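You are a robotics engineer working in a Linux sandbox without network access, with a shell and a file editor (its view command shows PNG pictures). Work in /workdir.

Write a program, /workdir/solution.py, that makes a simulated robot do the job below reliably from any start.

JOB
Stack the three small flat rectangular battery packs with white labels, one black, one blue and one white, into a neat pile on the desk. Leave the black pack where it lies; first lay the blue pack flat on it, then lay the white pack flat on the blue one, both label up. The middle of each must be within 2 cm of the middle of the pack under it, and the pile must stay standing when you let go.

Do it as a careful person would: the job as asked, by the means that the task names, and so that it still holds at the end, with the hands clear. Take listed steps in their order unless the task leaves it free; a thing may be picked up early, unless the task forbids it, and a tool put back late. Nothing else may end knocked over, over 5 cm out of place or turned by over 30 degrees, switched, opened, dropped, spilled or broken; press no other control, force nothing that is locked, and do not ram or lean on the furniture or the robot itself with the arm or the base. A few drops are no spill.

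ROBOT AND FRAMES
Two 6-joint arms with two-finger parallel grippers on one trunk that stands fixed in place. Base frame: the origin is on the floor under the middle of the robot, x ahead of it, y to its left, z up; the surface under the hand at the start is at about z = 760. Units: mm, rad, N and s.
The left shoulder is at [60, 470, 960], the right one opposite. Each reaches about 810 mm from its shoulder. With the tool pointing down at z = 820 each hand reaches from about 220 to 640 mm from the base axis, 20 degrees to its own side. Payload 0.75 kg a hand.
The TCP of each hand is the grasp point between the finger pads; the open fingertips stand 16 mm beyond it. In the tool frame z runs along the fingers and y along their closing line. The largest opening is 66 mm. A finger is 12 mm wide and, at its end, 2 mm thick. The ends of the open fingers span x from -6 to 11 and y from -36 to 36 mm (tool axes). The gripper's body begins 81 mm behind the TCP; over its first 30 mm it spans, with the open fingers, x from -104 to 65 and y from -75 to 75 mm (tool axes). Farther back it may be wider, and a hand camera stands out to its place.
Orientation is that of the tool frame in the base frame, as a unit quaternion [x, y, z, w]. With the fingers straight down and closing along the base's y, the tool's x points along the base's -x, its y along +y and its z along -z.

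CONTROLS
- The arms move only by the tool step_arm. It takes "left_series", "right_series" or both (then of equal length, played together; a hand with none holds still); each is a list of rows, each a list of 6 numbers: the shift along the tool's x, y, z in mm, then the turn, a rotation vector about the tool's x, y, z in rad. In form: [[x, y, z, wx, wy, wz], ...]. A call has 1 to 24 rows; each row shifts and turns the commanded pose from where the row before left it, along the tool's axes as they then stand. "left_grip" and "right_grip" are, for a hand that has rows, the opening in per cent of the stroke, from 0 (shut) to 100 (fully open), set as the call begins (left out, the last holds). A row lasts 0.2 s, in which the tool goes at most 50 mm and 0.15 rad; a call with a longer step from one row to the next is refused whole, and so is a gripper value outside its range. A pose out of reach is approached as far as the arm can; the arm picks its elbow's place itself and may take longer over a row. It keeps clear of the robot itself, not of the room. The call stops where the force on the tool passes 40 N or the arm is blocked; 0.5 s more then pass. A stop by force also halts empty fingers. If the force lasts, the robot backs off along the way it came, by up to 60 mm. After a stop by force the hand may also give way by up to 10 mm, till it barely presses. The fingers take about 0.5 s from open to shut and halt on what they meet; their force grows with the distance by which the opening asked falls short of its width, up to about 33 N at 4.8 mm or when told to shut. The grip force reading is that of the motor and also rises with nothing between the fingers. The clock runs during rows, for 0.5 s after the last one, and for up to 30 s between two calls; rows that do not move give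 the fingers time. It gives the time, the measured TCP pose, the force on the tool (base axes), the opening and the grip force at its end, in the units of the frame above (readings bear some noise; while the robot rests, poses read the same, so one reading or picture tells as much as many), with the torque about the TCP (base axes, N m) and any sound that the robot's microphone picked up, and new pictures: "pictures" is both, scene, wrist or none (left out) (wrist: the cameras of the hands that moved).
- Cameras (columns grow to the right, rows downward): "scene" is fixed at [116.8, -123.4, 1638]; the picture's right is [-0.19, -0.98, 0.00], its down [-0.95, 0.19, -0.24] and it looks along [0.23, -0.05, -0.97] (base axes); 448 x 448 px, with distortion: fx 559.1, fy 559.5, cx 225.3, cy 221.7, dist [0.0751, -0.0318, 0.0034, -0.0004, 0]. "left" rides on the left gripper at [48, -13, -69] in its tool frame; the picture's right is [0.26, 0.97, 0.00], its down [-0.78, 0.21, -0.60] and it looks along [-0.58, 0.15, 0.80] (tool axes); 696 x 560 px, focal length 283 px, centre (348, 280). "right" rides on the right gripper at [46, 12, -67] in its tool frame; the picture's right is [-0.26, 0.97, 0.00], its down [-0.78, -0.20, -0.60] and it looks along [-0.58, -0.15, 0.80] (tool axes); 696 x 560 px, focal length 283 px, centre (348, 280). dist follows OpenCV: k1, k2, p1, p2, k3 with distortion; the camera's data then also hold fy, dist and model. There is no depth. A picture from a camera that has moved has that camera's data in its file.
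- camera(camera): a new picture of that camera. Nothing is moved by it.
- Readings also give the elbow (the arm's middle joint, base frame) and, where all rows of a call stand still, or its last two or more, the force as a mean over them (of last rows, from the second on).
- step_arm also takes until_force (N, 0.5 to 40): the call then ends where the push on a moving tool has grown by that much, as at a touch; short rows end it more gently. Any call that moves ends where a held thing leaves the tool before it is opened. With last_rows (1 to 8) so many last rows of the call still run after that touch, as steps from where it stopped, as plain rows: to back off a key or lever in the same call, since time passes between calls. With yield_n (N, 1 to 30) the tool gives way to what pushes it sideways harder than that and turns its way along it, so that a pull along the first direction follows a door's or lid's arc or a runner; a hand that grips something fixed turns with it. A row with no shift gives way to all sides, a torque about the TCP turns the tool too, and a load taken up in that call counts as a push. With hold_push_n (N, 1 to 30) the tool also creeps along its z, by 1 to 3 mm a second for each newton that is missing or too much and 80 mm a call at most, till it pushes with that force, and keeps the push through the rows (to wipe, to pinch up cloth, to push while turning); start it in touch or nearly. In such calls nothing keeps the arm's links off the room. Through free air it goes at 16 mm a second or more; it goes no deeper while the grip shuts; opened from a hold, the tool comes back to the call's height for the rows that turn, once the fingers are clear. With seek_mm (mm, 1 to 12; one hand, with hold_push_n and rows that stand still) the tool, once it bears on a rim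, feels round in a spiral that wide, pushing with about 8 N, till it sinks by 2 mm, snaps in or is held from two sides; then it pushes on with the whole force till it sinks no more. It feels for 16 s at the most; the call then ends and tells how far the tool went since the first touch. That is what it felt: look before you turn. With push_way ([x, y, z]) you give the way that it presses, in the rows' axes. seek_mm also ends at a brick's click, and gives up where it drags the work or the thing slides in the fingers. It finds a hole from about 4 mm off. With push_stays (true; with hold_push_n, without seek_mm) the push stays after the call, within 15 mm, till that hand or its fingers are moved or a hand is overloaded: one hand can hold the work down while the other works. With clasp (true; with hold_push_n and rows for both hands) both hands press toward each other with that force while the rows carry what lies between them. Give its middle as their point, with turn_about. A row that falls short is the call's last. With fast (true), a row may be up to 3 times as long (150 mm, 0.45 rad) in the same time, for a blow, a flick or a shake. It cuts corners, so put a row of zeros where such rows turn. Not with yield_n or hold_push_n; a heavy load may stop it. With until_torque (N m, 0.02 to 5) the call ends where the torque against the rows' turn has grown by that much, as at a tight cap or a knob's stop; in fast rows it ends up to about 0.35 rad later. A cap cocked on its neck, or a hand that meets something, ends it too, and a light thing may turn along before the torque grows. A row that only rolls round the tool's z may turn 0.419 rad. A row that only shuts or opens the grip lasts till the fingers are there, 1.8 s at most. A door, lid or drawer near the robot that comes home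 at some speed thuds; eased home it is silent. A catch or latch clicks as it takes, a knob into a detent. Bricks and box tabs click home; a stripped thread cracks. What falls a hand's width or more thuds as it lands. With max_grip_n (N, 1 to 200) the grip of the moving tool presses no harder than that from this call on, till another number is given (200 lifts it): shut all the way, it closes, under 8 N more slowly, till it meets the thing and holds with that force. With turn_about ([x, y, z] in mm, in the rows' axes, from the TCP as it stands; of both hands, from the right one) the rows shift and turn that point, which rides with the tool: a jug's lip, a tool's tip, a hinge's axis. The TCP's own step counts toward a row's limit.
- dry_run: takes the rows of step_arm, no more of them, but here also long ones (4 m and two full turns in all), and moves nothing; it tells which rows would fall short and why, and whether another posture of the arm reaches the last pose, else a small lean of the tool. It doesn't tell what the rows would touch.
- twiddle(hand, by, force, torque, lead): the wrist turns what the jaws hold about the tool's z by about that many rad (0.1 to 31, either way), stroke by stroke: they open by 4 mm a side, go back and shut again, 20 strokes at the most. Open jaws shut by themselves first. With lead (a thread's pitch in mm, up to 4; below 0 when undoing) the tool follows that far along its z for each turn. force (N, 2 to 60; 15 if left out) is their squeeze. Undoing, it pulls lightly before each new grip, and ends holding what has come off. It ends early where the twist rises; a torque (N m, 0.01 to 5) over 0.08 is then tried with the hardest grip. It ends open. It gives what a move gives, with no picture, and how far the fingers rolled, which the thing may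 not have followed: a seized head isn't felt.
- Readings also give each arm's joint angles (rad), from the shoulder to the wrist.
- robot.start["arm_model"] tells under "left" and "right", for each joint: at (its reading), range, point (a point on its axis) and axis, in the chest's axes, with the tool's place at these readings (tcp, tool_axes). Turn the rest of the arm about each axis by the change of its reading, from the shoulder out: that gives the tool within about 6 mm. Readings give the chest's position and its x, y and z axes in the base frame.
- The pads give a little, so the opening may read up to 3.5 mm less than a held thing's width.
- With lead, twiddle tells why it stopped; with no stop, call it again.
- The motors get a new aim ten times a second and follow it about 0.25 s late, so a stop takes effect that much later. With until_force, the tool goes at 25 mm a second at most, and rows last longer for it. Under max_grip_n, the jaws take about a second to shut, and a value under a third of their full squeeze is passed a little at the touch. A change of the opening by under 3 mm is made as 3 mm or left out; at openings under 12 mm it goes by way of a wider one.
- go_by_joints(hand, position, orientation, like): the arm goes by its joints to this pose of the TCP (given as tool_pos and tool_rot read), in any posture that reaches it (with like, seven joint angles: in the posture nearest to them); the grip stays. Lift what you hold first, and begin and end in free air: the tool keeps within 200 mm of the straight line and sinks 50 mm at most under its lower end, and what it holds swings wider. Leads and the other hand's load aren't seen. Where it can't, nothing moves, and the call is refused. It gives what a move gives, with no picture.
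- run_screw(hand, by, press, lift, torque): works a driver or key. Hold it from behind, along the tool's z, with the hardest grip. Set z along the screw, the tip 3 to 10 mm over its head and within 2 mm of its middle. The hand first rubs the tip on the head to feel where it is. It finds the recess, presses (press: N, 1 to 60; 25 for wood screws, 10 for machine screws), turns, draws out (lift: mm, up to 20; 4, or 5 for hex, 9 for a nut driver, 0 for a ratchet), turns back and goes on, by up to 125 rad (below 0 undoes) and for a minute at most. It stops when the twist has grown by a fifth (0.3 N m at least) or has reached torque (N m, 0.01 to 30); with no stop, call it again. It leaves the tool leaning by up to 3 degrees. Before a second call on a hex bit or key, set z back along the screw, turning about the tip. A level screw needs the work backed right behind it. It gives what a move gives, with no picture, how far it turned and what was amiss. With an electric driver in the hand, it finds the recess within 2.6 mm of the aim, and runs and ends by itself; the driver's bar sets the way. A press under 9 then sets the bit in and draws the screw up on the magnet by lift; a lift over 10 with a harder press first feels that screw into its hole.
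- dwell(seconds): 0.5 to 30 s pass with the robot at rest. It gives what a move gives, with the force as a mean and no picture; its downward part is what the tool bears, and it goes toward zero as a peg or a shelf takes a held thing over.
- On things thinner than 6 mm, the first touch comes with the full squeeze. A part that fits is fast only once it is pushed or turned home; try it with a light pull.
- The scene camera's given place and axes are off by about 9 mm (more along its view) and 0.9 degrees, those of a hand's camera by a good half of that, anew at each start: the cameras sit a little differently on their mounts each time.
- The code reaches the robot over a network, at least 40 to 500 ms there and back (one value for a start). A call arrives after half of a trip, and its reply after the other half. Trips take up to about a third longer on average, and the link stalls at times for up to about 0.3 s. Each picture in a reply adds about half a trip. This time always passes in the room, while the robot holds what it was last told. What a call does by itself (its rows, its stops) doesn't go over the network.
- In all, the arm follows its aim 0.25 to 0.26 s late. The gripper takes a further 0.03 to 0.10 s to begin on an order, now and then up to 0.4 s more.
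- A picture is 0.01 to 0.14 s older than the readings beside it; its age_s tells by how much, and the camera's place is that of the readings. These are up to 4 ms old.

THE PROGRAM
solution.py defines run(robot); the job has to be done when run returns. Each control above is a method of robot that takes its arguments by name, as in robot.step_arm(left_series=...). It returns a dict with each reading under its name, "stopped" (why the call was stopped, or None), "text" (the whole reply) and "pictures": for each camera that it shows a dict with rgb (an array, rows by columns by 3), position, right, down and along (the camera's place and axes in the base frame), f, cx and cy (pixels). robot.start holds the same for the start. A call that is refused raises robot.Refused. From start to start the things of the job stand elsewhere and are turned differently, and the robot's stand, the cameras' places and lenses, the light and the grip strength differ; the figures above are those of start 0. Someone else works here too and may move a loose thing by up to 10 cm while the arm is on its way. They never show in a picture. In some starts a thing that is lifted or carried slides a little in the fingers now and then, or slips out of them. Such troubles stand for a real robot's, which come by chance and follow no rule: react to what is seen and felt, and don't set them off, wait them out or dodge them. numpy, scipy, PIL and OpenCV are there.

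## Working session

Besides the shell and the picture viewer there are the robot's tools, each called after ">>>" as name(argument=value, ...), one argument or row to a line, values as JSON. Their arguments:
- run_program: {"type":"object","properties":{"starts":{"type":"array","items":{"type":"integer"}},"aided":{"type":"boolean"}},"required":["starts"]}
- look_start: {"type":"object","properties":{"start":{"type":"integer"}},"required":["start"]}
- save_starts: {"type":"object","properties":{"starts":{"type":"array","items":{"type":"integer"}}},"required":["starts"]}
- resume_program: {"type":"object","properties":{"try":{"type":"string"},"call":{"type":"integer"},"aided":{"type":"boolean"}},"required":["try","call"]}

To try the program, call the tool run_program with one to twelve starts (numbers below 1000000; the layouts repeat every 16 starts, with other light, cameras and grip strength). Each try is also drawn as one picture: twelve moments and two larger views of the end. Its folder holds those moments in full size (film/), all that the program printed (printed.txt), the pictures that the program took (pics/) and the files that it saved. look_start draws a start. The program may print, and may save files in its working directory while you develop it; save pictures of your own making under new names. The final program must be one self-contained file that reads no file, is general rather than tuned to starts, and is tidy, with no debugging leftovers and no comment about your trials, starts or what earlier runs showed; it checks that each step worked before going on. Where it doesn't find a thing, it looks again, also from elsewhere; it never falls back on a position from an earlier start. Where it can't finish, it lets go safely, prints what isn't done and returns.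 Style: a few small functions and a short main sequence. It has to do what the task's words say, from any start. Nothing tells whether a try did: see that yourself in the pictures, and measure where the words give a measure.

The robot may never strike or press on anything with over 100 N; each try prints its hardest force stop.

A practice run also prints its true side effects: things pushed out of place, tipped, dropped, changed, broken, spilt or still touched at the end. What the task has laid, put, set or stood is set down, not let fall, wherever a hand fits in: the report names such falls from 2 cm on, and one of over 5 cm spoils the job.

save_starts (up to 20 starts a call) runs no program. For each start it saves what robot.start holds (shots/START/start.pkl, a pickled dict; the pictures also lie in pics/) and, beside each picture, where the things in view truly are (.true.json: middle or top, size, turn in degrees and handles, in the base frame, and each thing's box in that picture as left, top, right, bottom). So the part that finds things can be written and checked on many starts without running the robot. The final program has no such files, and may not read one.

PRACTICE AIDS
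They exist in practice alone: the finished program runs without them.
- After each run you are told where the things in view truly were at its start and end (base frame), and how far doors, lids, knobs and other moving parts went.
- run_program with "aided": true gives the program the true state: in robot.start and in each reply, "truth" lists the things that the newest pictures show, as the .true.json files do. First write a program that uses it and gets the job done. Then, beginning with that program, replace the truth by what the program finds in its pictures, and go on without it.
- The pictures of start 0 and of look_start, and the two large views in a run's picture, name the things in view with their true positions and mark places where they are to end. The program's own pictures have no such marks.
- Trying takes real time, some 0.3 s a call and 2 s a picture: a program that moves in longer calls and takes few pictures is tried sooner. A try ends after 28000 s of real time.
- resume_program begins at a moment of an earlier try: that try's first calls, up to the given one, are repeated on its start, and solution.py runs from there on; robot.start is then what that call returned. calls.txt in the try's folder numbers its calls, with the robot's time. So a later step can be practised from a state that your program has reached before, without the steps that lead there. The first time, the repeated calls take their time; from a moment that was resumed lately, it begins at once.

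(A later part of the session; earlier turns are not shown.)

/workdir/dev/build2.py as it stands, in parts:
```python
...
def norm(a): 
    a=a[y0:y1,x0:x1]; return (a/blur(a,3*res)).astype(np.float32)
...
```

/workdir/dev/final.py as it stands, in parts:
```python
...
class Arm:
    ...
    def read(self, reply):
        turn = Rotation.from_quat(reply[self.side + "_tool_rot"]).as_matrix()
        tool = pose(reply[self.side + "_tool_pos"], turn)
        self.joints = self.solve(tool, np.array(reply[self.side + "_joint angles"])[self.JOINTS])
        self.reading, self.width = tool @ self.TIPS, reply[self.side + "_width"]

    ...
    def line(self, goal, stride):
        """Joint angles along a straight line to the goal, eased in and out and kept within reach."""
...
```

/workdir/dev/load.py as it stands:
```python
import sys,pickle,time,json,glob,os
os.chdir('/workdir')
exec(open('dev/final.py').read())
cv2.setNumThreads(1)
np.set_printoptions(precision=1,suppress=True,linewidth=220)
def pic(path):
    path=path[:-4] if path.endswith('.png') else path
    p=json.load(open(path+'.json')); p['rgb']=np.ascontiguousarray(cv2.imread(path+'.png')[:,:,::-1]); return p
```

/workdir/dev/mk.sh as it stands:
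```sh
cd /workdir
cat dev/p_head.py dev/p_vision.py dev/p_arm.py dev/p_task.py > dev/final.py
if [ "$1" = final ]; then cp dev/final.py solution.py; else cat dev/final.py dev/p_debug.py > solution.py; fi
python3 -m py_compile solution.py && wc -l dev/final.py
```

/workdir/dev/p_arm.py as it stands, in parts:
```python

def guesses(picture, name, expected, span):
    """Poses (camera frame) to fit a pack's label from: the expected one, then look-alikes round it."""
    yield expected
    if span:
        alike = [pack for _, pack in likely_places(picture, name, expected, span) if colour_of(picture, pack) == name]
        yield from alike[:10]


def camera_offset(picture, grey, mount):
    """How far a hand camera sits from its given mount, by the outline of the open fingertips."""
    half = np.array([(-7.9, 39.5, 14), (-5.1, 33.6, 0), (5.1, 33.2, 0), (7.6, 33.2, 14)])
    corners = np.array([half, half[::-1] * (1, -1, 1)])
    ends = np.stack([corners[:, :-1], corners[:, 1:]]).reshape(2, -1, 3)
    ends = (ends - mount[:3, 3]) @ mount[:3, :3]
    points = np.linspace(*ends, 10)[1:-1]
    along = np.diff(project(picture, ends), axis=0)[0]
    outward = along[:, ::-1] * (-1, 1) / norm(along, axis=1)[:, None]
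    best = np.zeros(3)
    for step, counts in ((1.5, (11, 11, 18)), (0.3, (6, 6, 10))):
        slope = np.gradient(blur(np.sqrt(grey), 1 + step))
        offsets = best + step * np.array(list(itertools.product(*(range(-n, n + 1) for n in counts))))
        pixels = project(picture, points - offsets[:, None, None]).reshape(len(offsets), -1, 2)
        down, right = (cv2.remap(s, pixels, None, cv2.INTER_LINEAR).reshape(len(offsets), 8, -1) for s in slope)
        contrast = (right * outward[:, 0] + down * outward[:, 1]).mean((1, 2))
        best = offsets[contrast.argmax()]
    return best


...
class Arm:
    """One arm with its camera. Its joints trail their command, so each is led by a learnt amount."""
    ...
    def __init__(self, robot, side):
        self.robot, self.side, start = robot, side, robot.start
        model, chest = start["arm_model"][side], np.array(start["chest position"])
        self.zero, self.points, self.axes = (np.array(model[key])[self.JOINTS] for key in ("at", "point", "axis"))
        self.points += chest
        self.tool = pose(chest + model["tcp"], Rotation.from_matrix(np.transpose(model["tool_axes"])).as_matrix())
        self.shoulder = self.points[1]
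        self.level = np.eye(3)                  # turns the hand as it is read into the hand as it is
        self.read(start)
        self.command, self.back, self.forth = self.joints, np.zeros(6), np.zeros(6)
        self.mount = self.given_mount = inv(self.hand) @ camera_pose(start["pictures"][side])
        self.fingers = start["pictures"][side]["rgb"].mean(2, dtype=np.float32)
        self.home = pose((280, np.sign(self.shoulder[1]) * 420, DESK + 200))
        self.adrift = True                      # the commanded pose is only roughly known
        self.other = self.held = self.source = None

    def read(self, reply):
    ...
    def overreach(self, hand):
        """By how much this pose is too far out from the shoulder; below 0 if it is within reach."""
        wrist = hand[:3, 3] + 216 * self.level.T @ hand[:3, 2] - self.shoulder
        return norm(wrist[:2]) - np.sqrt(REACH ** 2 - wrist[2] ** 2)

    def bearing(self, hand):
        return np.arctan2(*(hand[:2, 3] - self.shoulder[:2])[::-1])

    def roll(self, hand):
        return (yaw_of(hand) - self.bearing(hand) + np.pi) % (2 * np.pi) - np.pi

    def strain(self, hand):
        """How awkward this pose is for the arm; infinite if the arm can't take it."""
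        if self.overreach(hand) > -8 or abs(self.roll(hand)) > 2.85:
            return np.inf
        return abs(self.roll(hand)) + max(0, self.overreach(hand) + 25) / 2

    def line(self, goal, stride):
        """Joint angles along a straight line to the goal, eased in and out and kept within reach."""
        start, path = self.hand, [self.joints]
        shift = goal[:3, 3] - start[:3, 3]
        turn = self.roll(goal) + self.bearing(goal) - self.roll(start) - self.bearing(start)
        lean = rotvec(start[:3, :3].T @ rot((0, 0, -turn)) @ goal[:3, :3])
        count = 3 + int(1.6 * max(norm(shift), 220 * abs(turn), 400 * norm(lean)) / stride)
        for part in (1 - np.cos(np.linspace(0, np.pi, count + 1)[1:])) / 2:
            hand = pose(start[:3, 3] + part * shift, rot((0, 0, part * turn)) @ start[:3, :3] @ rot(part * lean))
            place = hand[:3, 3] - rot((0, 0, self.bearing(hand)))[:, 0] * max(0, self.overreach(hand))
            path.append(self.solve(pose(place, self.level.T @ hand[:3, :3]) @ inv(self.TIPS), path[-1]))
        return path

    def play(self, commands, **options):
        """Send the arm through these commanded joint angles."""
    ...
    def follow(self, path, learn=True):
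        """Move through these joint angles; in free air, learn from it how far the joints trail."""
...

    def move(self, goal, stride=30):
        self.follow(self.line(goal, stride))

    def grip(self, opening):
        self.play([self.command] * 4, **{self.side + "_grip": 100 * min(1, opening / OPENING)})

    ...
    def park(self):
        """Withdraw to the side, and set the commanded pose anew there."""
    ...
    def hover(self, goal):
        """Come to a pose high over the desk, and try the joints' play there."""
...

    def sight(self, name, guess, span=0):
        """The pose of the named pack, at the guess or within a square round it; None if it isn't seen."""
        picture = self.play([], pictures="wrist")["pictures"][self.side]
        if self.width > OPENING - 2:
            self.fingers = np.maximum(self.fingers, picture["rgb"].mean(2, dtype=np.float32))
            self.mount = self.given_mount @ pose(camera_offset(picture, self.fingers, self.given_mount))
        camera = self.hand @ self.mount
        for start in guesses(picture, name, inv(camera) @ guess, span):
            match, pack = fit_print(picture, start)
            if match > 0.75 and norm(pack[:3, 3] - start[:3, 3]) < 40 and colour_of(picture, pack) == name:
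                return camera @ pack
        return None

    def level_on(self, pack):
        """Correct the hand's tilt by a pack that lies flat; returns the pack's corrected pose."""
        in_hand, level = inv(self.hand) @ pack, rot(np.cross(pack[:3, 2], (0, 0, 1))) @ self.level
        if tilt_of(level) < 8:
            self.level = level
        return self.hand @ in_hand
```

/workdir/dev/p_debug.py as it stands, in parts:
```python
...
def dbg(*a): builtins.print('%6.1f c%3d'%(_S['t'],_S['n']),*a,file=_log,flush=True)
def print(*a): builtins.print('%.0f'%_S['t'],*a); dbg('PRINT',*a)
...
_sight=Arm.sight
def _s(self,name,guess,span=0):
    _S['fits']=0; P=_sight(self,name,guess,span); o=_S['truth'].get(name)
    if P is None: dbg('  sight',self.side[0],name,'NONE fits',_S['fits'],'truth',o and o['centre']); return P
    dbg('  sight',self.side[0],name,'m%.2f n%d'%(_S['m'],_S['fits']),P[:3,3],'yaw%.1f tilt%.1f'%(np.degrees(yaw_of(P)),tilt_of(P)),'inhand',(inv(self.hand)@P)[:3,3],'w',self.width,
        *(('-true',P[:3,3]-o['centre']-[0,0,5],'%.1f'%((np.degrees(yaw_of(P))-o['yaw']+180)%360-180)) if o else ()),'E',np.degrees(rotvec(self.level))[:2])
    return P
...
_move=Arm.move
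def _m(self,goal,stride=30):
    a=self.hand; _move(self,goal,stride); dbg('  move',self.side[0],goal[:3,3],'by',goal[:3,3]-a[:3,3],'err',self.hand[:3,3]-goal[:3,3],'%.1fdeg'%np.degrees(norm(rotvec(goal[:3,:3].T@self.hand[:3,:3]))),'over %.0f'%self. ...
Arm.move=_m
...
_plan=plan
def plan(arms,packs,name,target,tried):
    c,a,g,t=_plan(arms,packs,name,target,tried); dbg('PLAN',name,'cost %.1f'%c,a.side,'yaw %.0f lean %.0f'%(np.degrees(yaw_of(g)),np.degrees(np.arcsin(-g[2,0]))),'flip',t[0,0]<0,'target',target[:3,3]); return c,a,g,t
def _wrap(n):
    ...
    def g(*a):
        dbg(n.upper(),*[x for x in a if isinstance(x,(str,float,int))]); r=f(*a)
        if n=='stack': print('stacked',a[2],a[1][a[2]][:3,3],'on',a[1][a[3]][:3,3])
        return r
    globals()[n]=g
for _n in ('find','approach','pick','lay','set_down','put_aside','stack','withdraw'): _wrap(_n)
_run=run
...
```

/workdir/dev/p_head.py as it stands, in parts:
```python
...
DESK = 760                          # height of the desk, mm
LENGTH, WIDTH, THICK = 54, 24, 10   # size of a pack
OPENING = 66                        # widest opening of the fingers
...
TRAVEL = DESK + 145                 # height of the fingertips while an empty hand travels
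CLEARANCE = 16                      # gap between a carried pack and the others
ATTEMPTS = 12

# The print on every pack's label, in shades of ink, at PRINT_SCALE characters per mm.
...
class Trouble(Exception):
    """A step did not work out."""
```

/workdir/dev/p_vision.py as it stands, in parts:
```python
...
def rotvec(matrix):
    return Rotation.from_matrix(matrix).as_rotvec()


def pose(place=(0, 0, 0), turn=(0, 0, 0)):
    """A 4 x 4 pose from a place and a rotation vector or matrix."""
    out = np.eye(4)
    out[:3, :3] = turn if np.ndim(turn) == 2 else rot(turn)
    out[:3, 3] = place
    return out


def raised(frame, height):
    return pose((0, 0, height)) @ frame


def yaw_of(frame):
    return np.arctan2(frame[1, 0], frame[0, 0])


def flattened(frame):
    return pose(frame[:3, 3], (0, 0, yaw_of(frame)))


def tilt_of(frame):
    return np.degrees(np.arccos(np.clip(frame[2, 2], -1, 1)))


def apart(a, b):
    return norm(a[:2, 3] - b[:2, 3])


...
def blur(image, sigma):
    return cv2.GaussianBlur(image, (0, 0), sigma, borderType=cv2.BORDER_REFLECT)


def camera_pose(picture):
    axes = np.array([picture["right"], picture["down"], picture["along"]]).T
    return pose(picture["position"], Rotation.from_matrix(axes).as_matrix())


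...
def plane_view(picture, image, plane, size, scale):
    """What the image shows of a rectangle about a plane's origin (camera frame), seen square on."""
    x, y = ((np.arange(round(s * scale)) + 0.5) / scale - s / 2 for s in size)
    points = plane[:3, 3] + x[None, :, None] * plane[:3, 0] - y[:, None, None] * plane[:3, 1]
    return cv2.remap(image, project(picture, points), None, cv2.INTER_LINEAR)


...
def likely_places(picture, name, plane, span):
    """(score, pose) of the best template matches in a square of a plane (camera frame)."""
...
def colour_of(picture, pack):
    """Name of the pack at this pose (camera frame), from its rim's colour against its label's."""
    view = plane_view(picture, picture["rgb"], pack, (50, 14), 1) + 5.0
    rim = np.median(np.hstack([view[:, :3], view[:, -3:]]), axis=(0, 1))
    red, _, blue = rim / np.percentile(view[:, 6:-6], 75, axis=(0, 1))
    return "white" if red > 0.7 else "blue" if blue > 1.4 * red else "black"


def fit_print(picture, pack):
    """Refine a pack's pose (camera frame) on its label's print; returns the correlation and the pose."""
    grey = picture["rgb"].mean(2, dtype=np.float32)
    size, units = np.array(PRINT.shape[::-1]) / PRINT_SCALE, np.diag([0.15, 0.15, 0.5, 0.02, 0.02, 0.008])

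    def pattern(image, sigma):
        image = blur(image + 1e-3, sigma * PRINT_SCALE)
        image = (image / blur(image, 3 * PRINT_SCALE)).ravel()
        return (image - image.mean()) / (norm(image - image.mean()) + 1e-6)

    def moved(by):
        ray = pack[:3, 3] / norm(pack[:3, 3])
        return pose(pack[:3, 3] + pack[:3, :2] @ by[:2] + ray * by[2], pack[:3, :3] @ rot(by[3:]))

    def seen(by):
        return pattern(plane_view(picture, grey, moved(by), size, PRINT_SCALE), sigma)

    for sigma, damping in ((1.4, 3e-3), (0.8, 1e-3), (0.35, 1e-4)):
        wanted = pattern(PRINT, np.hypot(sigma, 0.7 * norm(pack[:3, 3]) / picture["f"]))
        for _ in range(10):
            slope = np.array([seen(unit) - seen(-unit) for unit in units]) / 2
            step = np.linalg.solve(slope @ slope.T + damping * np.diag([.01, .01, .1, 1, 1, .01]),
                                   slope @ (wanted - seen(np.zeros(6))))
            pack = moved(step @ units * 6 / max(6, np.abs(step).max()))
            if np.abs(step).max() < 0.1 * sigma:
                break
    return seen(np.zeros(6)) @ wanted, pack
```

View /tmp/f.png

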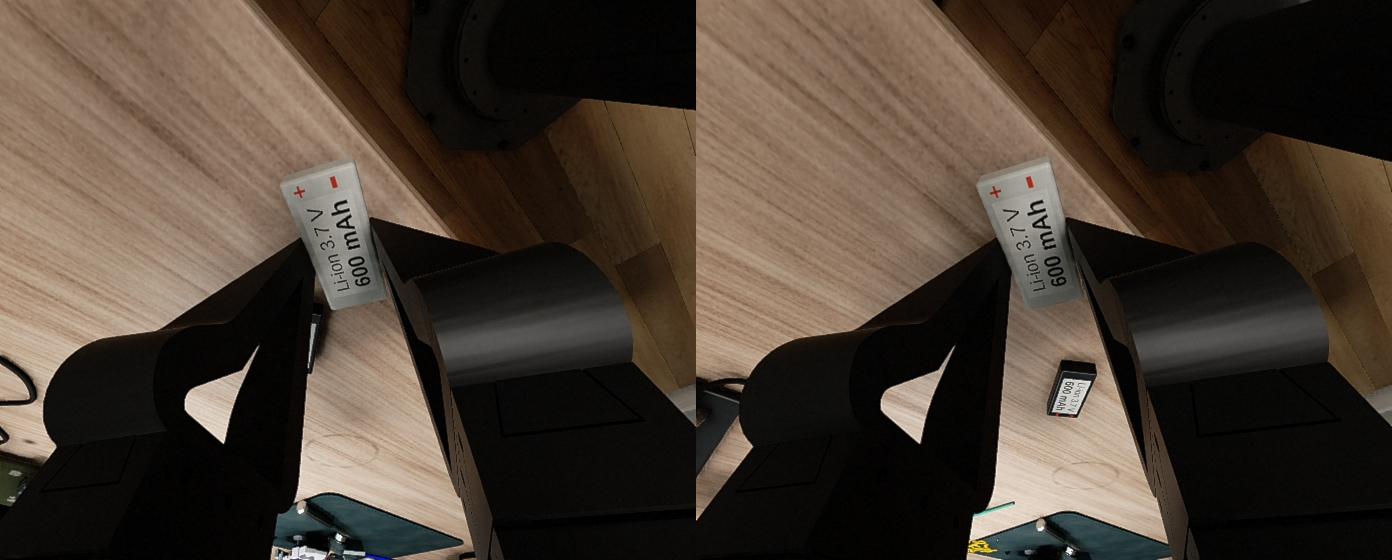

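```bash
cd /workdir; cat > /tmp/t.py <<'E'
exec(open('/workdir/dev/load.py').read())
for k in ('086','089'):
    p=pic(f'runs/009_start3/pics/{k}_right.png')
    cam=camera_pose(p)
    print(cam[:3,3])
    g=inv(cam)@pose((326,-174 if k=='086' else -244,796),(0,0,np.radians(-123.6)))
    for dz in (0,-4,-8,4):
      for dx in (0,):
        m,q=fit_print(p,g@pose((dx,0,dz)))
        view = plane_view(p, p["rgb"], q, (50, 14), 1) + 5.0
        rim = np.median(np.hstack([view[:, :3], view[:, -3:]]), axis=(0, 1))
        print(k,dz,'%.2f'%m,(cam@q)[:3,3],colour_of(p,q),(100*rim / np.percentile(view[:, 6:-6], 75, axis=(0, 1))))
    for s,q0 in likely_places(p,'white',g,100)[:10]:
        m,q=fit_print(p,q0); print('   %.2f %.2f'%(s,m),(cam@q0)[:3,3],np.degrees(yaw_of(cam@q0)).round(),colour_of(p,q0),(cam@q)[:3,3])
E
python3 /tmp/t.py
```

```text
[ 289.8 -207.   871.2]
086 0 0.25 [ 326.  -176.1  799.9] white [89.5 75.  67.6]
086 -4 0.97 [ 329.2 -175.5  786.3] white [84.2 82.7 83.2]
086 -8 0.97 [ 329.2 -175.5  786.3] white [84.2 82.7 83.2]
086 4 0.27 [ 329.5 -172.8  794.5] white [91.8 85.5 80.8]
   0.51 0.97 [ 325.5 -178.4  796. ] -124.0 white [ 329.2 -175.5  786.3]
   0.45 0.28 [ 335.1 -162.1  796. ] -124.0 white [ 334.9 -163.6  796.5]
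   0.44 0.20 [ 319.6 -178.7  796. ] -144.0 white [ 315.1 -182.   809.3]
   0.44 0.97 [ 321.9 -179.8  796. ] -134.0 white [ 329.2 -175.5  786.3]
   0.43 0.20 [ 321.9 -182.   796. ] 56.0 white [ 321.5 -183.4  797.6]
   0.42 0.32 [ 337.7 -157.3  796. ] -114.0 white [ 337.5 -159.1  792.7]
   0.42 0.15 [ 315.8 -191.2  796. ] 56.0 white [ 317.2 -190.6  795.9]
   0.40 0.21 [ 315.1 -191.2  796. ] 46.0 white [ 318.6 -190.3  789. ]
   0.40 0.19 [ 319.7 -177.1  796. ] -154.0 white [ 322.6 -173.3  789.6]
   0.39 0.33 [ 321.4 -201.7  796. ] -14.0 white [ 319.9 -202.2  795.7]
[ 288.4 -277.3  872.1]
089 0 0.32 [ 327.8 -243.   793.3] white [100.8  95.2  91.1]
089 -4 0.35 [ 326.  -245.3  792.9] white [92.6 73.5 68.1]
089 -8 0.98 [ 326.9 -245.7  786.6] black [69.6 62.5 61.7]
089 4 0.32 [ 327.7 -243.1  793.4] white [100.4  90.4  86.6]
   0.48 0.97 [ 323.2 -248.2  796. ] -124.0 white [ 326.9 -245.7  786.6]
   0.46 0.98 [ 321.9 -249.8  796. ] -134.0 white [ 326.9 -245.7  786.6]
   0.42 0.11 [ 352.8 -217.5  796. ] -24.0 black [ 353.3 -215.   793.9]
   0.40 0.13 [ 314.9 -260.7  796. ] 56.0 white [ 314.7 -260.3  797.7]
   0.40 0.12 [ 351.8 -218.3  796. ] -14.0 black [ 354.6 -214.7  792.4]
   0.40 0.13 [ 314.4 -260.6  796. ] 46.0 white [ 315.1 -260.   796.8]
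   0.39 0.22 [ 318.  -249.9  796. ] -144.0 black [ 314.2 -251.2  806.9]
   0.38 0.26 [ 337.7 -227.3  796. ] -114.0 white [ 336.6 -226.7  790.3]
   0.37 0.27 [ 337.1 -227.3  796. ] -124.0 white [ 339.  -226.2  788.2]
   0.36 0.02 [ 352.8 -217.5  796. ] 156.0 black [ 350.3 -219.8  797.6]
```

```bash
cd /workdir; cat > dev/mkset.py <<'E'
exec(open('/workdir/dev/load.py').read())
from multiprocessing import Pool
def job(f):
    p=pic(f); cam=camera_pose(p); out=[]
    h=cam[2,3]-770
    c=cam[:3,3]+cam[:3,2]*0; d=cam[:3,2].copy(); d[2]=0; c=c+d/norm(d)*0.4*h
    for name in ('white','black'):
        for dz in (-8,4,16,30):
            pl=inv(cam)@pose((c[0],c[1],770+dz))
            for s,q in likely_places(p,name,pl,int(min(400,2.2*h)))[:5]:
                if any(norm(q[:3,3]-o[1][:3,3])<15 for o in out): continue
                m,q=fit_print(p,q)
                if m>0.78 and not any(norm(q[:3,3]-o[1][:3,3])<15 for o in out): out.append((m,q))
    return f,out
if __name__=='__main__':
    fs=[]
    for r in sorted(glob.glob('runs/*')):
        a=sorted(glob.glob(r+'/pics/*_[lr]*.png'))
        if '008_start0' in r: a=a[:50]
        fs+=a[2::max(1,len(a)//22)]
    print(len(fs))
    with Pool(2) as P: res=P.map(job,fs,4)
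    pickle.dump(res,open('dev/set1.pkl','wb'))
    print(sum(len(o) for f,o in res))
E
time python3 dev/mkset.py
```

```text
394
Still running in the background as job /tmp/bash_jobs.1000/a5dd8fee16f0 (pid 2835).
```

```bash
cd /workdir; cat /tmp/bash_jobs.1000/a5dd8fee16f0/stdout; cat > /tmp/t.py <<'E'
exec(open('/workdir/dev/load.py').read())
res=pickle.load(open('dev/set1.pkl','rb'))
rows=[];tiles=[]
for f,o in res:
    if not o: continue
    p=pic(f)
    for m,q in o:
        view = plane_view(p, p["rgb"], q, (50, 14), 1) + 5.0
        rim = np.median(np.hstack([view[:, :3], view[:, -3:]]), axis=(0, 1))
        r=rim / np.percentile(view[:, 6:-6], 75, axis=(0, 1))
        rows.append((r[0],r[2]/r[0],m,norm(q[:3,3])))
        tiles.append(plane_view(p,p['rgb'],q,(60,30),1))
rows=np.array(rows); pickle.dump((rows,tiles),open('/tmp/rows.pkl','wb'))
im=np.full((600,900,3),255,np.uint8)
for (a,b,m,d),t in zip(rows,tiles):
    x=int(a*750); y=int(500-np.log(b)*220)
    c=tuple(int(v) for v in np.median(t[10:20,4:7],axis=(0,1))[::-1]); cv2.circle(im,(x,y),5,c,-1); cv2.circle(im,(x,y),5,(0,0,0),1)
for a in (.2,.4,.5,.6,.7,.8,1): cv2.line(im,(int(a*750),0),(int(a*750),600),(200,200,200)); cv2.putText(im,str(a),(int(a*750),590),0,.4,(0,0,0))
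for b in (1,1.2,1.4,2,4): cv2.line(im,(0,int(500-np.log(b)*220)),(900,int(500-np.log(b)*220)),(200,200,200)); cv2.putText(im,str(b),(870,int(500-np.log(b)*220)),0,.4,(0,0,0))
cv2.imwrite('/tmp/f.png',im); print(len(rows))
E
python3 /tmp/t.py
```

```text
394
416
416
```

View /tmp/f.png

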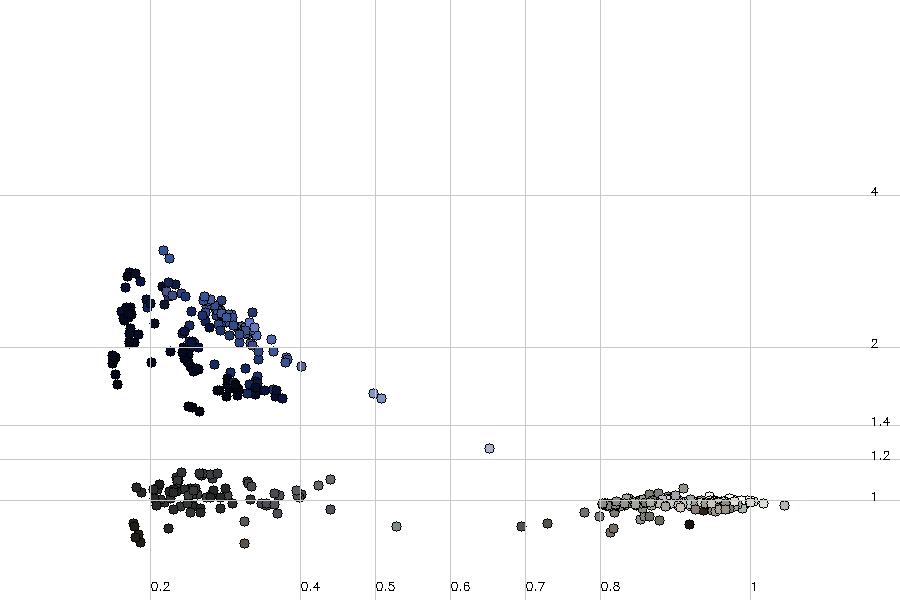

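```bash
cd /workdir; cat > /tmp/t.py <<'E'
exec(open('/workdir/dev/load.py').read())
res=pickle.load(open('dev/set1.pkl','rb'))
rows=[];tiles=[]
for f,o in res:
    if not o: continue
    p=pic(f)
    for m,q in o:
        view = plane_view(p, p["rgb"], q, (50, 14), 1) + 5.0
        rim = np.median(np.hstack([view[:, :3], view[:, -3:]]), axis=(0, 1))
        ink,paper=np.percentile(view[:, 6:-6], (3,75), axis=(0, 1))
        r=rim/paper
        rows.append((r[0],r[2]/r[0],((rim-ink)/(paper-ink))[0],(r[2]-r[0])/(1.15-r[0])))
        t=plane_view(p,p['rgb'],q,(64,34),2.5).copy(); cv2.putText(t,'%.2f %.2f %.2f'%rows[-1][:3],(2,12),0,.4,(255,0,0)); tiles.append(t)
rows=np.array(rows)
im=np.full((420,1280,3),255,np.uint8)
for (a,b,c_,d),t in zip(rows,tiles):
    x=int(500+c_*500); y=int(350-np.log(b)*220)
    c=tuple(int(v) for v in np.median(t[30:55,15:22],axis=(0,1))[::-1]); cv2.circle(im,(x,y),5,c,-1); cv2.circle(im,(x,y),5,(0,0,0),1)
for a in (-.5,0,.2,.4,.6,1): cv2.line(im,(int(500+a*500),0),(int(500+a*500),600),(200,200,200)); cv2.putText(im,str(a),(int(500+a*500),410),0,.4,(0,0,0))
for b in (1,1.2,1.4,2,4): cv2.line(im,(0,int(350-np.log(b)*220)),(1280,int(350-np.log(b)*220)),(200,200,200)); cv2.putText(im,str(b),(1240,int(350-np.log(b)*220)),0,.4,(0,0,0))
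odd=[t[:,:,::-1] for r,t in zip(rows,tiles) if .42<r[0]<.8 or 1.12<r[1]<1.55][:24]
while len(odd)%8: odd.append(odd[0]*0)
cv2.imwrite('/tmp/f.png',np.vstack([im]+[np.hstack(odd[i:i+8]) for i in range(0,len(odd),8)])); print(len(rows))
E
python3 /tmp/t.py
```

```text
416
```

View /tmp/f.png

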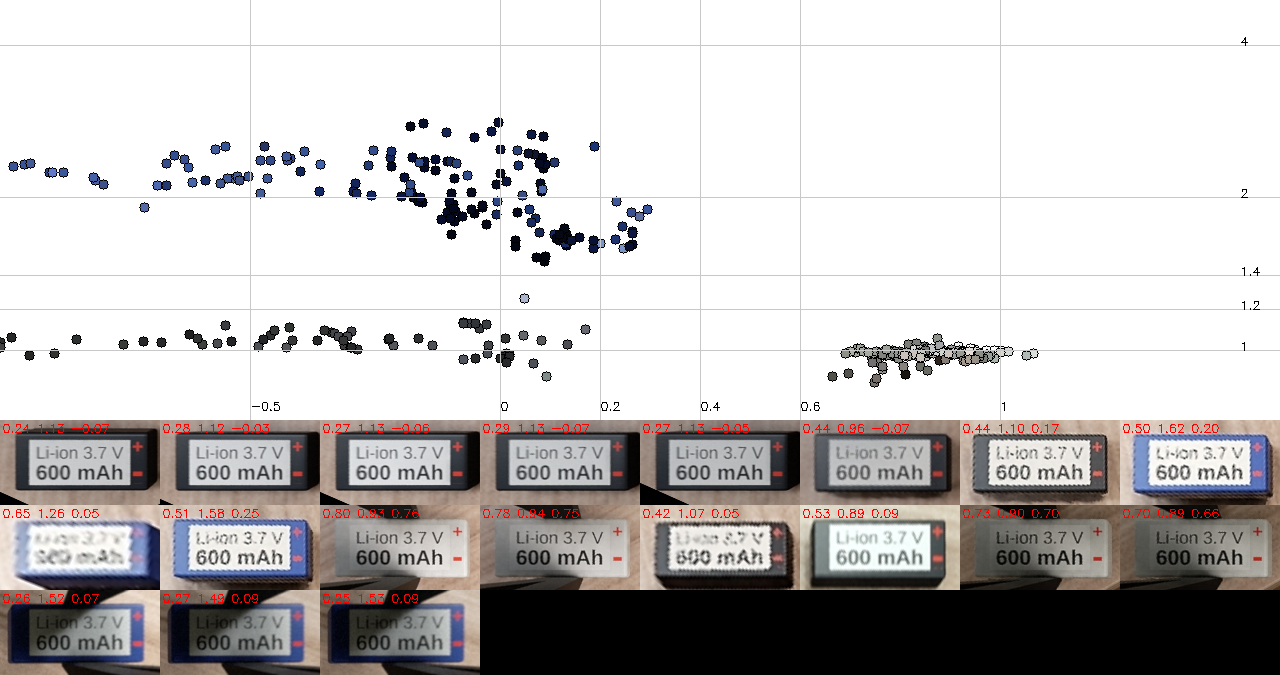

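```bash
cd /workdir; python3 - <<'E'
s=open('dev/p_vision.py').read()
old=s[s.index('    red, _, blue = rim / np.percentile'):s.index('def fit_print')]
new='''    ink, paper = np.percentile(view[:, 6:-6], (3, 75), axis=(0, 1))
    red, _, blue = rim / paper
    if red > min(0.75, 0.45 + 0.55 * ink[0] / paper[0]):
        return "white"
    return "blue" if blue - red > 0.3 * min(red, 1 - red) else "black"


'''
open('dev/p_vision.py','w').write(s.replace(old,new))
E
sh dev/mk.sh; cat > dev/t_search.py <<'E'
exec(open('/workdir/dev/load.py').read())
from multiprocessing import Pool
res=pickle.load(open('dev/set1.pkl','rb'))
cases=[(f,m,q) for f,o in res for m,q in o if norm(q[:3,3])>125]
def job(i):
    f,m,q=cases[i]; p=pic(f); name=colour_of(p,q); rng=np.random.default_rng(i); out=[]
    d=norm(q[:3,3])
    for dz in (-14,-7,0,7,14):
        g=q@pose((*rng.uniform(-40,40,2),dz),(0,0,rng.uniform(0,6.3)))@pose(turn=(*rng.normal(0,.03,2),0))
        t=time.time(); L=likely_places(p,name,g,240); t1=time.time()-t
        rank=None
        for k,(s,c) in enumerate(L[:40]):
            if np.degrees(np.arccos(c[:3,3]@q[:3,3]/d/norm(c[:3,3])))*d/57<6 and c[:3,0]@q[:3,0]>.95:
                mm,r=fit_print(p,c)
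                if mm>.75: rank=(k,s,colour_of(p,c)==name,sum(colour_of(p,x)==name for _,x in L[:k])); break
        out.append(rank)
    return name,d,m,out,f
if __name__=='__main__':
    with Pool(2) as P: R=P.map(job,range(0,len(cases),2),4)
    print(len(R))
    for name in ('black','blue','white'):
        for j,dz in enumerate((-14,-7,0,7,14)):
            r=[x[3][j] for x in R if x[0]==name]; ok=[x for x in r if x]
            print(name,dz,'n',len(r),'found',len(ok),'top10',sum(x[0]<10 for x in ok),'top3',sum(x[0]<3 for x in ok),'prefilter ok',sum(x[2] and x[3]<10 for x in ok),'score %.2f'%np.percentile([x[1] for x in ok],10))
    print([(x[0],round(x[1]),round(x[2],2),x[4][5:]) for x in R if x[3][2] is None])
E
time python3 dev/t_search.py
```

```text
666 dev/final.py
99
black -14 n 35 found 26 top10 23 top3 19 prefilter ok 24 score 0.36
black -7 n 35 found 32 top10 31 top3 28 prefilter ok 31 score 0.45
black 0 n 35 found 35 top10 35 top3 35 prefilter ok 35 score 0.52
black 7 n 35 found 35 top10 35 top3 32 prefilter ok 35 score 0.50
black 14 n 35 found 31 top10 31 top3 28 prefilter ok 31 score 0.43
blue -14 n 25 found 21 top10 19 top3 16 prefilter ok 21 score 0.38
blue -7 n 25 found 25 top10 25 top3 25 prefilter ok 25 score 0.49
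blue 0 n 25 found 25 top10 25 top3 25 prefilter ok 25 score 0.62
blue 7 n 25 found 25 top10 25 top3 25 prefilter ok 25 score 0.57
blue 14 n 25 found 24 top10 24 top3 24 prefilter ok 23 score 0.53
white -14 n 39 found 39 top10 39 top3 39 prefilter ok 39 score 0.67
white -7 n 39 found 39 top10 39 top3 39 prefilter ok 39 score 0.77
white 0 n 39 found 39 top10 39 top3 39 prefilter ok 39 score 0.80
white 7 n 39 found 39 top10 39 top3 39 prefilter ok 39 score 0.75
white 14 n 39 found 39 top10 39 top3 38 prefilter ok 37 score 0.63
[]
real	0m34.570s
user	1m5.119s
sys	0m0.175s
```

```bash
cd /workdir; python3 - <<'E'
s=open('dev/p_arm.py').read()
old=s[s.index('def guesses'):s.index('def camera_offset')]
new='''def guesses(picture, camera, name, expected, span):
    """Poses (camera frame) to fit a pack's label from: the expected one, then look-alikes round it."""
    yield inv(camera) @ expected
    for height in (0, 12, -12):
        places = likely_places(picture, name, inv(camera) @ raised(flattened(expected), height), span)
        yield from [pack for _, pack in places if colour_of(picture, pack) == name][:6]


'''
s=s.replace(old,new)
s=s.replace('''    def sight(self, name, guess, span=0):
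        """The pose of the named pack, at the guess or within a square round it; None if it isn't seen."""
        picture = self.play([], pictures="wrist")["pictures"][self.side]
        if self.width > OPENING - 2:
            self.fingers = np.maximum(self.fingers, picture["rgb"].mean(2, dtype=np.float32))
            self.mount = self.given_mount @ pose(camera_offset(picture, self.fingers, self.given_mount))
        camera = self.hand @ self.mount
        for start in guesses(picture, name, inv(camera) @ guess, span):
''','''    def snap(self):
        """A picture from the hand's camera, and that camera's pose."""
        picture = self.play([], pictures="wrist")["pictures"][self.side]
        if self.width > OPENING - 2:
            self.fingers = np.maximum(self.fingers, picture["rgb"].mean(2, dtype=np.float32))
            self.mount = self.given_mount @ pose(camera_offset(picture, self.fingers, self.given_mount))
        return picture, self.hand @ self.mount

    def sight(self, name, guess, span):
        """The pose of the named pack, at the guess or within a square round it; None if it isn't seen."""
        picture, camera = self.snap()
        for start in guesses(picture, camera, name, guess, span):
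''')
s=s.replace('''    def line(self, goal, stride):
        """Joint angles along a straight line to the goal, eased in and out and kept within reach."""''','''    def line(self, goal, stride, share=1):
        """Joint angles along a share of the straight line to the goal, eased and kept within reach."""''')
s=s.replace('''        count = 3 + int(1.6 * max(norm(shift), 220 * abs(turn), 400 * norm(lean)) / stride)
        for part in (1 - np.cos(np.linspace(0, np.pi, count + 1)[1:])) / 2:''','''        count = 3 + int(1.6 * share * max(norm(shift), 220 * abs(turn), 400 * norm(lean)) / stride)
        for part in share * (1 - np.cos(np.linspace(0, np.pi, count + 1)[1:])) / 2:''')
s=s.replace('''    def move(self, goal, stride=30):
        self.follow(self.line(goal, stride))''','''    def move(self, goal, stride=30, share=1):
        self.follow(self.line(goal, stride, share))''')
s=s.replace('''        self.other = self.held = self.source = None
''','''        self.other = None
        self.load = None                        # the name of the pack in the hand
        self.source = self.seat = self.held = None      # its pose on the desk; in the hand at first and now
''')
open('dev/p_arm.py','w').write(s)
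s=open('dev/p_head.py').read()
s=s.replace('''ATTEMPTS = 12
''','''STAGE = 60                          # how far a pack is carried between two looks at it
PILE = ("black", "blue", "white")
ATTEMPTS = 10
''')
open('dev/p_head.py','w').write(s)
E
cat > dev/p_task.py <<'E'


class Cell:
    """The two arms, and what is known of the desk."""

    def __init__(self, robot):
        self.robot, self.arms = robot, [Arm(robot, "left"), Arm(robot, "right")]
        self.arms[0].other, self.arms[1].other = self.arms[::-1]
        self.packs = {}         # where each lying pack was last seen
        self.tried = []         # arms and grasps that did not get the present step done
        self.scene = None

    def survey(self):
        """Take a picture of the desk without the arms in it; returns it and the camera's pose."""
        for arm in self.arms:
            arm.park()
        picture = self.robot.camera(camera="scene")["pictures"]["scene"]
        self.scene = picture, camera_pose(picture)
        return self.scene

    def nearest(self, place):
        return min(self.arms, key=lambda arm: arm.overreach(place))


# ---------------------------------------------------------------- finding things

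def places_to_look(cell, name):
    """Where the pack was last seen; then where the scene camera shows its like; then all over the desk."""
    if name in cell.packs:
        yield cell.packs[name]
    picture, camera = cell.survey()
    likely = []
    for score, pack in likely_places(picture, name, inv(camera) @ pose((420, 0, DESK + THICK)), 900):
        place = camera @ pack
        near = place[0, 3] > 170 and cell.nearest(place).overreach(place) < 100
        if near and len(likely) < 25 and colour_of(picture, pack) == name:
            likely.append((score + fit_print(picture, pack)[0], place))
    ranked = [place for _, place in sorted(likely, key=lambda item: -item[0])]
    yield from [place for i, place in enumerate(ranked) if all(apart(place, p) > 40 for p in ranked[:i])][:3]
    for y, x in itertools.product((80, 200, 320, -80, -200, -320), (280, 420)):
        yield pose((x, y, DESK + THICK))


def look_over(cell, place):
    """Bring the nearer hand's camera over a place; returns that arm."""
    arm = cell.nearest(place)
    arm.hover(pose((*place[:2, 3], TRAVEL), (0, 0, arm.bearing(place))))
    return arm


def find(cell, name):
    """Note the pose of a pack, made sure of by reading its label with a hand camera."""
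    for place in places_to_look(cell, name):
        pack = look_over(cell, place).sight(name, place, 300)
        if pack is not None:
            cell.packs[name] = pack
            return
    raise Trouble(f"the {name} pack is nowhere to be seen")


def clutter(cell, spot):
    """How unfit a spot is to lay a pack on, by how it differs from the bare desk round the packs."""
    picture, camera = cell.scene
    image = blur(np.log(picture["rgb"] + np.float32(10)), 1.5)
    here, *others = (plane_view(picture, image, inv(camera) @ pose((*place[:2, 3], DESK)), (110, 110), 0.25)
                     for place in (spot, *cell.packs.values()))
    odd = np.percentile(np.abs(here - np.median(others, axis=(0, 1, 2))).max(2), 97)
    return 150 * odd + 2 * max(0, 95 - min(apart(spot, pack) for pack in cell.packs.values()))


def see(cell, arm, name, span=140):
    """Look at a lying pack again and note its pose; returns how far that is from the last one."""
    before = cell.packs[name]
    pack = arm.sight(name, before, span)
    if pack is None:
        raise Trouble(f"the {name} pack is not where it was expected")
    cell.packs[name] = pack
    return apart(before, pack)


def see_held(arm):
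    """The pose of the pack in the hand, as the camera shows it now."""
    pack = arm.sight(arm.load, arm.hand @ arm.held, 100)
    if pack is None or arm.width < WIDTH - 6:
        raise Trouble(f"the {arm.load} pack does not sit in the {arm.side} hand as it should")
    arm.held = inv(arm.hand) @ pack
    return arm.held


# ---------------------------------------------------------------- planning

def span_of(grasp):
    """The size of the pack between the fingers."""
    return WIDTH if abs(grasp[1, 1]) > 0.7 else LENGTH


def fingers_fit(hand, span, other):
    """Whether the fingers, opened for this span, come down clear of another pack."""
    tips = [(x, way * (span / 2 + y), 0, 1) for x in (-6, 6) for y in (2, 12) for way in (-1, 1)]
    x, y, z, _ = inv(other) @ hand @ np.transpose(tips)
    return not np.any((abs(x) < LENGTH / 2 + 2) & (abs(y) < WIDTH / 2 + 2) & (z < -2))


def beside(arm, end, grasp):
    """A place near the end pose, from over which the camera sees past the held pack to the lower one."""
    hand = raised(end, CLEARANCE) @ grasp
    eye, past = (hand @ arm.mount)[:3, 3], (hand @ pose((-12, 48 * np.sign(arm.given_mount[1, 3]), -20)))[:3, 3]
    seen = eye + (past - eye) * (end[2, 3] - THICK - eye[2]) / (past[2] - eye[2])
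    return pose((*(end[:2, 3] - seen[:2]), 0)) @ end


def plan(cell, name, target):
    """The easiest way for one arm to bring a pack to the target: cost, arm, grasp and turn at the end."""
    pack, ways = flattened(cell.packs[name]), []
    others = [other for key, other in cell.packs.items() if key != name]
    margin = 3 if any(apart(pack, other) < 24 for other in others) else 0.7
    for arm, quarter, lean, flip in itertools.product(cell.arms, range(4), range(-24, 25, 6), (0, np.pi)):
        depth = THICK - margin - 5 * abs(np.sin(np.radians(lean)))
        grasp = pose((0, 0, -depth), (0, 0, quarter * np.pi / 2)) @ pose(turn=(0, np.radians(lean), 0))
        turn = pose(turn=(0, 0, flip))
        start, end = pack @ grasp, target @ turn
        cost = abs(lean) + 14 * (quarter % 2) + flip + arm.strain(start) + arm.strain(end @ grasp)
        cost += max(0, arm.overreach(beside(arm, end, grasp) @ grasp)) / 2
        cost += 60 * sum(not fingers_fit(start, span_of(grasp), other) for other in others)
        cost += 8 * sum(other is arm and grasp[:2, 1] @ old[:2, 1] > 0.7 for other, old in cell.tried)
        ways.append((cost, arm, grasp, turn))
    return min(ways, key=lambda way: way[0])


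def choose(cell, name, target):
    """The arm, grasp and turn to try next."""
    cost, arm, grasp, turn = plan(cell, name, target)
    if cost == np.inf:
        raise Trouble(f"no arm can bring the {name} pack to its place")
    cell.tried.append((arm, grasp))
    return arm, grasp, turn


# ---------------------------------------------------------------- moving a pack

def steer(arm, look, slack):
    """Move the hand to the goal that look() sees, again and again till it is there."""
    for attempt in range(7):
        goal = look()
        error = inv(goal) @ arm.hand
        if np.all(abs(error[:3, 3]) < np.multiply(slack, 1 + attempt / 4)) and norm(rotvec(error[:3, :3])) < 0.05:
            return
        arm.move(goal, 12)
    raise Trouble(f"the {arm.side} hand does not get to its place")


def approach(cell, arm, name, grasp):
    """Bring the open hand by eye to just over its grasp on a lying pack."""
    def goal(height):
        return flattened(cell.packs[name]) @ grasp @ pose((0, 0, height))

    arm.hover(goal(TRAVEL - DESK))
    for span, next_height in ((300, 65), (240, 30), (140, None)):
        see(cell, arm, name, span)
        if span < 300:
            cell.packs[name] = arm.level_on(cell.packs[name])
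        if abs(arm.roll(goal(0))) > 2.95 or arm.overreach(goal(0)) > 0:
            raise Trouble(f"the {name} pack lies otherwise than was planned for")
        if next_height:
            arm.move(goal(next_height), 20)


def pick(cell, arm, name, grasp):
    """From just over a pack, grasp it and lift it just over the others."""
    def goal(height):
        if see(cell, arm, name) > 8:
            raise Trouble(f"the {name} pack has moved")
        return flattened(cell.packs[name]) @ grasp @ pose((0, 0, height))

    arm.grip(span_of(grasp) + 20)
    steer(arm, lambda: goal(13), (4, 2, 3))
    steer(arm, lambda: goal(0), (4, 2.5, 0.7))
    arm.load, arm.source = name, cell.packs.pop(name)
    arm.held = inv(arm.hand) @ arm.source
    arm.grip(0)
    if abs(arm.width + 1 - span_of(grasp)) > 4:
        raise Trouble(f"the fingers did not close squarely on the {name} pack")
    arm.seat = see_held(arm)
    arm.move(carried(cell, arm, arm.source), 8)


def carried(cell, arm, place):
    """The hand's pose that holds its pack over this place, just clear of the other packs."""
    top = max([place[2, 3] - THICK, DESK + THICK] + [pack[2, 3] for pack in cell.packs.values()])
    return raised(flattened(place), top + THICK + CLEARANCE - place[2, 3]) @ inv(arm.held)


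def carry(cell, arm, grasp, place):
    """Carry the held pack over a place in stages; grasp it afresh whenever it has slid in the fingers."""
    for _ in range(30):
        if see_held(arm)[2, 3] < arm.seat[2, 3] - 2:
            regrasp(cell, arm, grasp, place)
            continue
        goal = carried(cell, arm, place)
        if apart(arm.hand, goal) < 10:
            return
        arm.move(goal, 15, 1 / np.ceil(apart(arm.hand, goal) / STAGE))
    raise Trouble(f"the {arm.load} pack keeps sliding in the fingers")


def regrasp(cell, arm, grasp, place):
    """Lay the held pack on the nearest bare spot along its way, and pick it up again."""
    name, here = arm.load, arm.hand @ arm.held
    spots = [pose((*xy, arm.source[2, 3]), (0, 0, yaw_of(here)))
             for xy in np.linspace(arm.source[:2, 3], place[:2, 3], 40)]
    spot = min(spots, key=lambda spot: (spot is not spots[0]) * clutter(cell, spot) + apart(spot, here) / 3)
    lay_on_desk(cell, arm, spot)
    pick(cell, arm, name, grasp)


def set_down(cell, arm, depth):
    """Lower the hand till its pack bears on something, by depth at most; then let go and rise."""
    start = arm.hand
    for sunk in np.linspace(0, depth, 1 + int(np.ceil(depth / 2.5)))[1:]:
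        arm.follow(arm.line(raised(start, -sunk), 12), learn=False)
        if arm.hand[2, 3] - (start[2, 3] - sunk) > 3:
            break
    arm.grip(arm.width + 20)
    cell.packs[arm.load], arm.load = flattened(arm.hand @ arm.held), None
    arm.move(raised(arm.hand, 35), 8)


def lay(cell, arm, end, doubt):
    """Lay the held pack at the end pose, whose height is known to within doubt, and look at it there."""
    def goal(height):
        return raised(end, height) @ inv(see_held(arm))

    name = arm.load
    arm.move(carried(cell, arm, end), 15)
    steer(arm, lambda: goal(doubt + 9), (3, 2, 3))
    steer(arm, lambda: goal(doubt + 3), (2, 1.2, 1.5))
    set_down(cell, arm, (arm.hand @ arm.held)[2, 3] - end[2, 3] + doubt)
    see(cell, arm, name)


def lay_on_desk(cell, arm, spot):
    lay(cell, arm, raised(spot, min(arm.source[2, 3], DESK + THICK + 5) - spot[2, 3]), 6)


def put_aside(cell, name):
    """Lay a pack on a bare spot from which either arm can take it."""
    def drawback(spot):
        return clutter(cell, spot) + max(0, 30 + max(arm.overreach(spot) for arm in cell.arms))

    cell.survey()
    spot = min((pose((x, y, DESK + THICK), (0, 0, yaw_of(cell.packs[name])))
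                for x in range(240, 450, 10) for y in range(-120, 121, 10)), key=drawback)
    arm, grasp, turn = choose(cell, name, spot)
    approach(cell, arm, name, grasp)
    pick(cell, arm, name, grasp)
    carry(cell, arm, grasp, spot @ turn)
    lay_on_desk(cell, arm, spot @ turn)
    cell.tried.clear()


def stack(cell, upper, lower):
    """Lay the upper pack on the lower one, and check that it lies there flat and in the middle."""
    def target():
        return raised(flattened(cell.packs[lower]), THICK)

    find(cell, upper)
    if lower in cell.packs and apart(cell.packs[upper], cell.packs[lower]) < 45:
        put_aside(cell, upper)
    find(cell, lower)
    if plan(cell, upper, target())[0] > 40:
        put_aside(cell, upper)
    arm, grasp, turn = choose(cell, upper, target())
    approach(cell, arm, lower, turn @ grasp)
    approach(cell, arm, upper, grasp)
    pick(cell, arm, upper, grasp)
    end = target() @ turn
    carry(cell, arm, grasp, beside(arm, end, grasp))
    if see(cell, arm, lower) > 7:
        end = target() @ turn
    lay(cell, arm, end, 1)
    error = inv(end) @ cell.packs[upper]
    if np.any(abs(error[:3, 3]) > (8, 5, 3)) or tilt_of(error) > 5:
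        raise Trouble(f"the {upper} pack does not lie squarely on the {lower} one")
    cell.tried.clear()


def let_go(cell, arm):
    """Put back what the hand still holds, and take the hand away."""
    if arm.load and arm.width > 5:
        arm.move(carried(cell, arm, arm.source), 15)
        arm.move(raised(flattened(arm.source), 6) @ inv(arm.held), 8)
        set_down(cell, arm, 8)
    elif arm.load:
        cell.packs[arm.load], arm.load = pose((*arm.hand[:2, 3], DESK + THICK)), None
    arm.park()


def withdraw(cell):
    for arm in cell.arms:
        for _ in range(3):
            try:
                let_go(cell, arm)
                break
            except (Trouble, cell.robot.Refused) as trouble:
                print(f"Withdrawing again, since {trouble}.")


def run(robot):
    cell, to_do = Cell(robot), list(zip(PILE[1:], PILE))
    for _ in range(ATTEMPTS):
        try:
            while to_do:
                stack(cell, *to_do[0])
                del to_do[0]
        except (Trouble, robot.Refused) as trouble:
            print(f"Trying again, since {trouble}.")
        withdraw(cell)
        if not to_do:
            print("The pile stands: black, blue, white.")
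            return
    for upper, lower in to_do:
        print(f"Not done: the {upper} pack is not laid on the {lower} one.")
E
python3 - <<'E'
s=open('/workdir/dev/p_debug.py').read()
s=s.replace("def _s(self,name,guess,span=0):","def _s(self,name,guess,span):")
s=s.replace("def _m(self,goal,stride=30):\n    a=self.hand; _move(self,goal,stride);","def _m(self,goal,stride=30,share=1):\n    a=self.hand; _move(self,goal,stride,share);")
s=s.replace("def plan(arms,packs,name,target,tried):\n    c,a,g,t=_plan(arms,packs,name,target,tried)","def plan(cell,name,target):\n    c,a,g,t=_plan(cell,name,target)")
s=s.replace("print('stacked',a[2],a[1][a[2]][:3,3],'on',a[1][a[3]][:3,3])","dbg('STACKED',a[1],a[0].packs[a[1]][:3,3],'on',a[0].packs[a[2]][:3,3])")
s=s.replace("'put_aside','stack','withdraw')","'put_aside','stack','withdraw','carry','regrasp')")
s+='''ATTEMPTS=4
'''
open('/workdir/dev/p_debug.py','w').write(s)
E
sh dev/mk.sh
```

```text
732 dev/final.py
```

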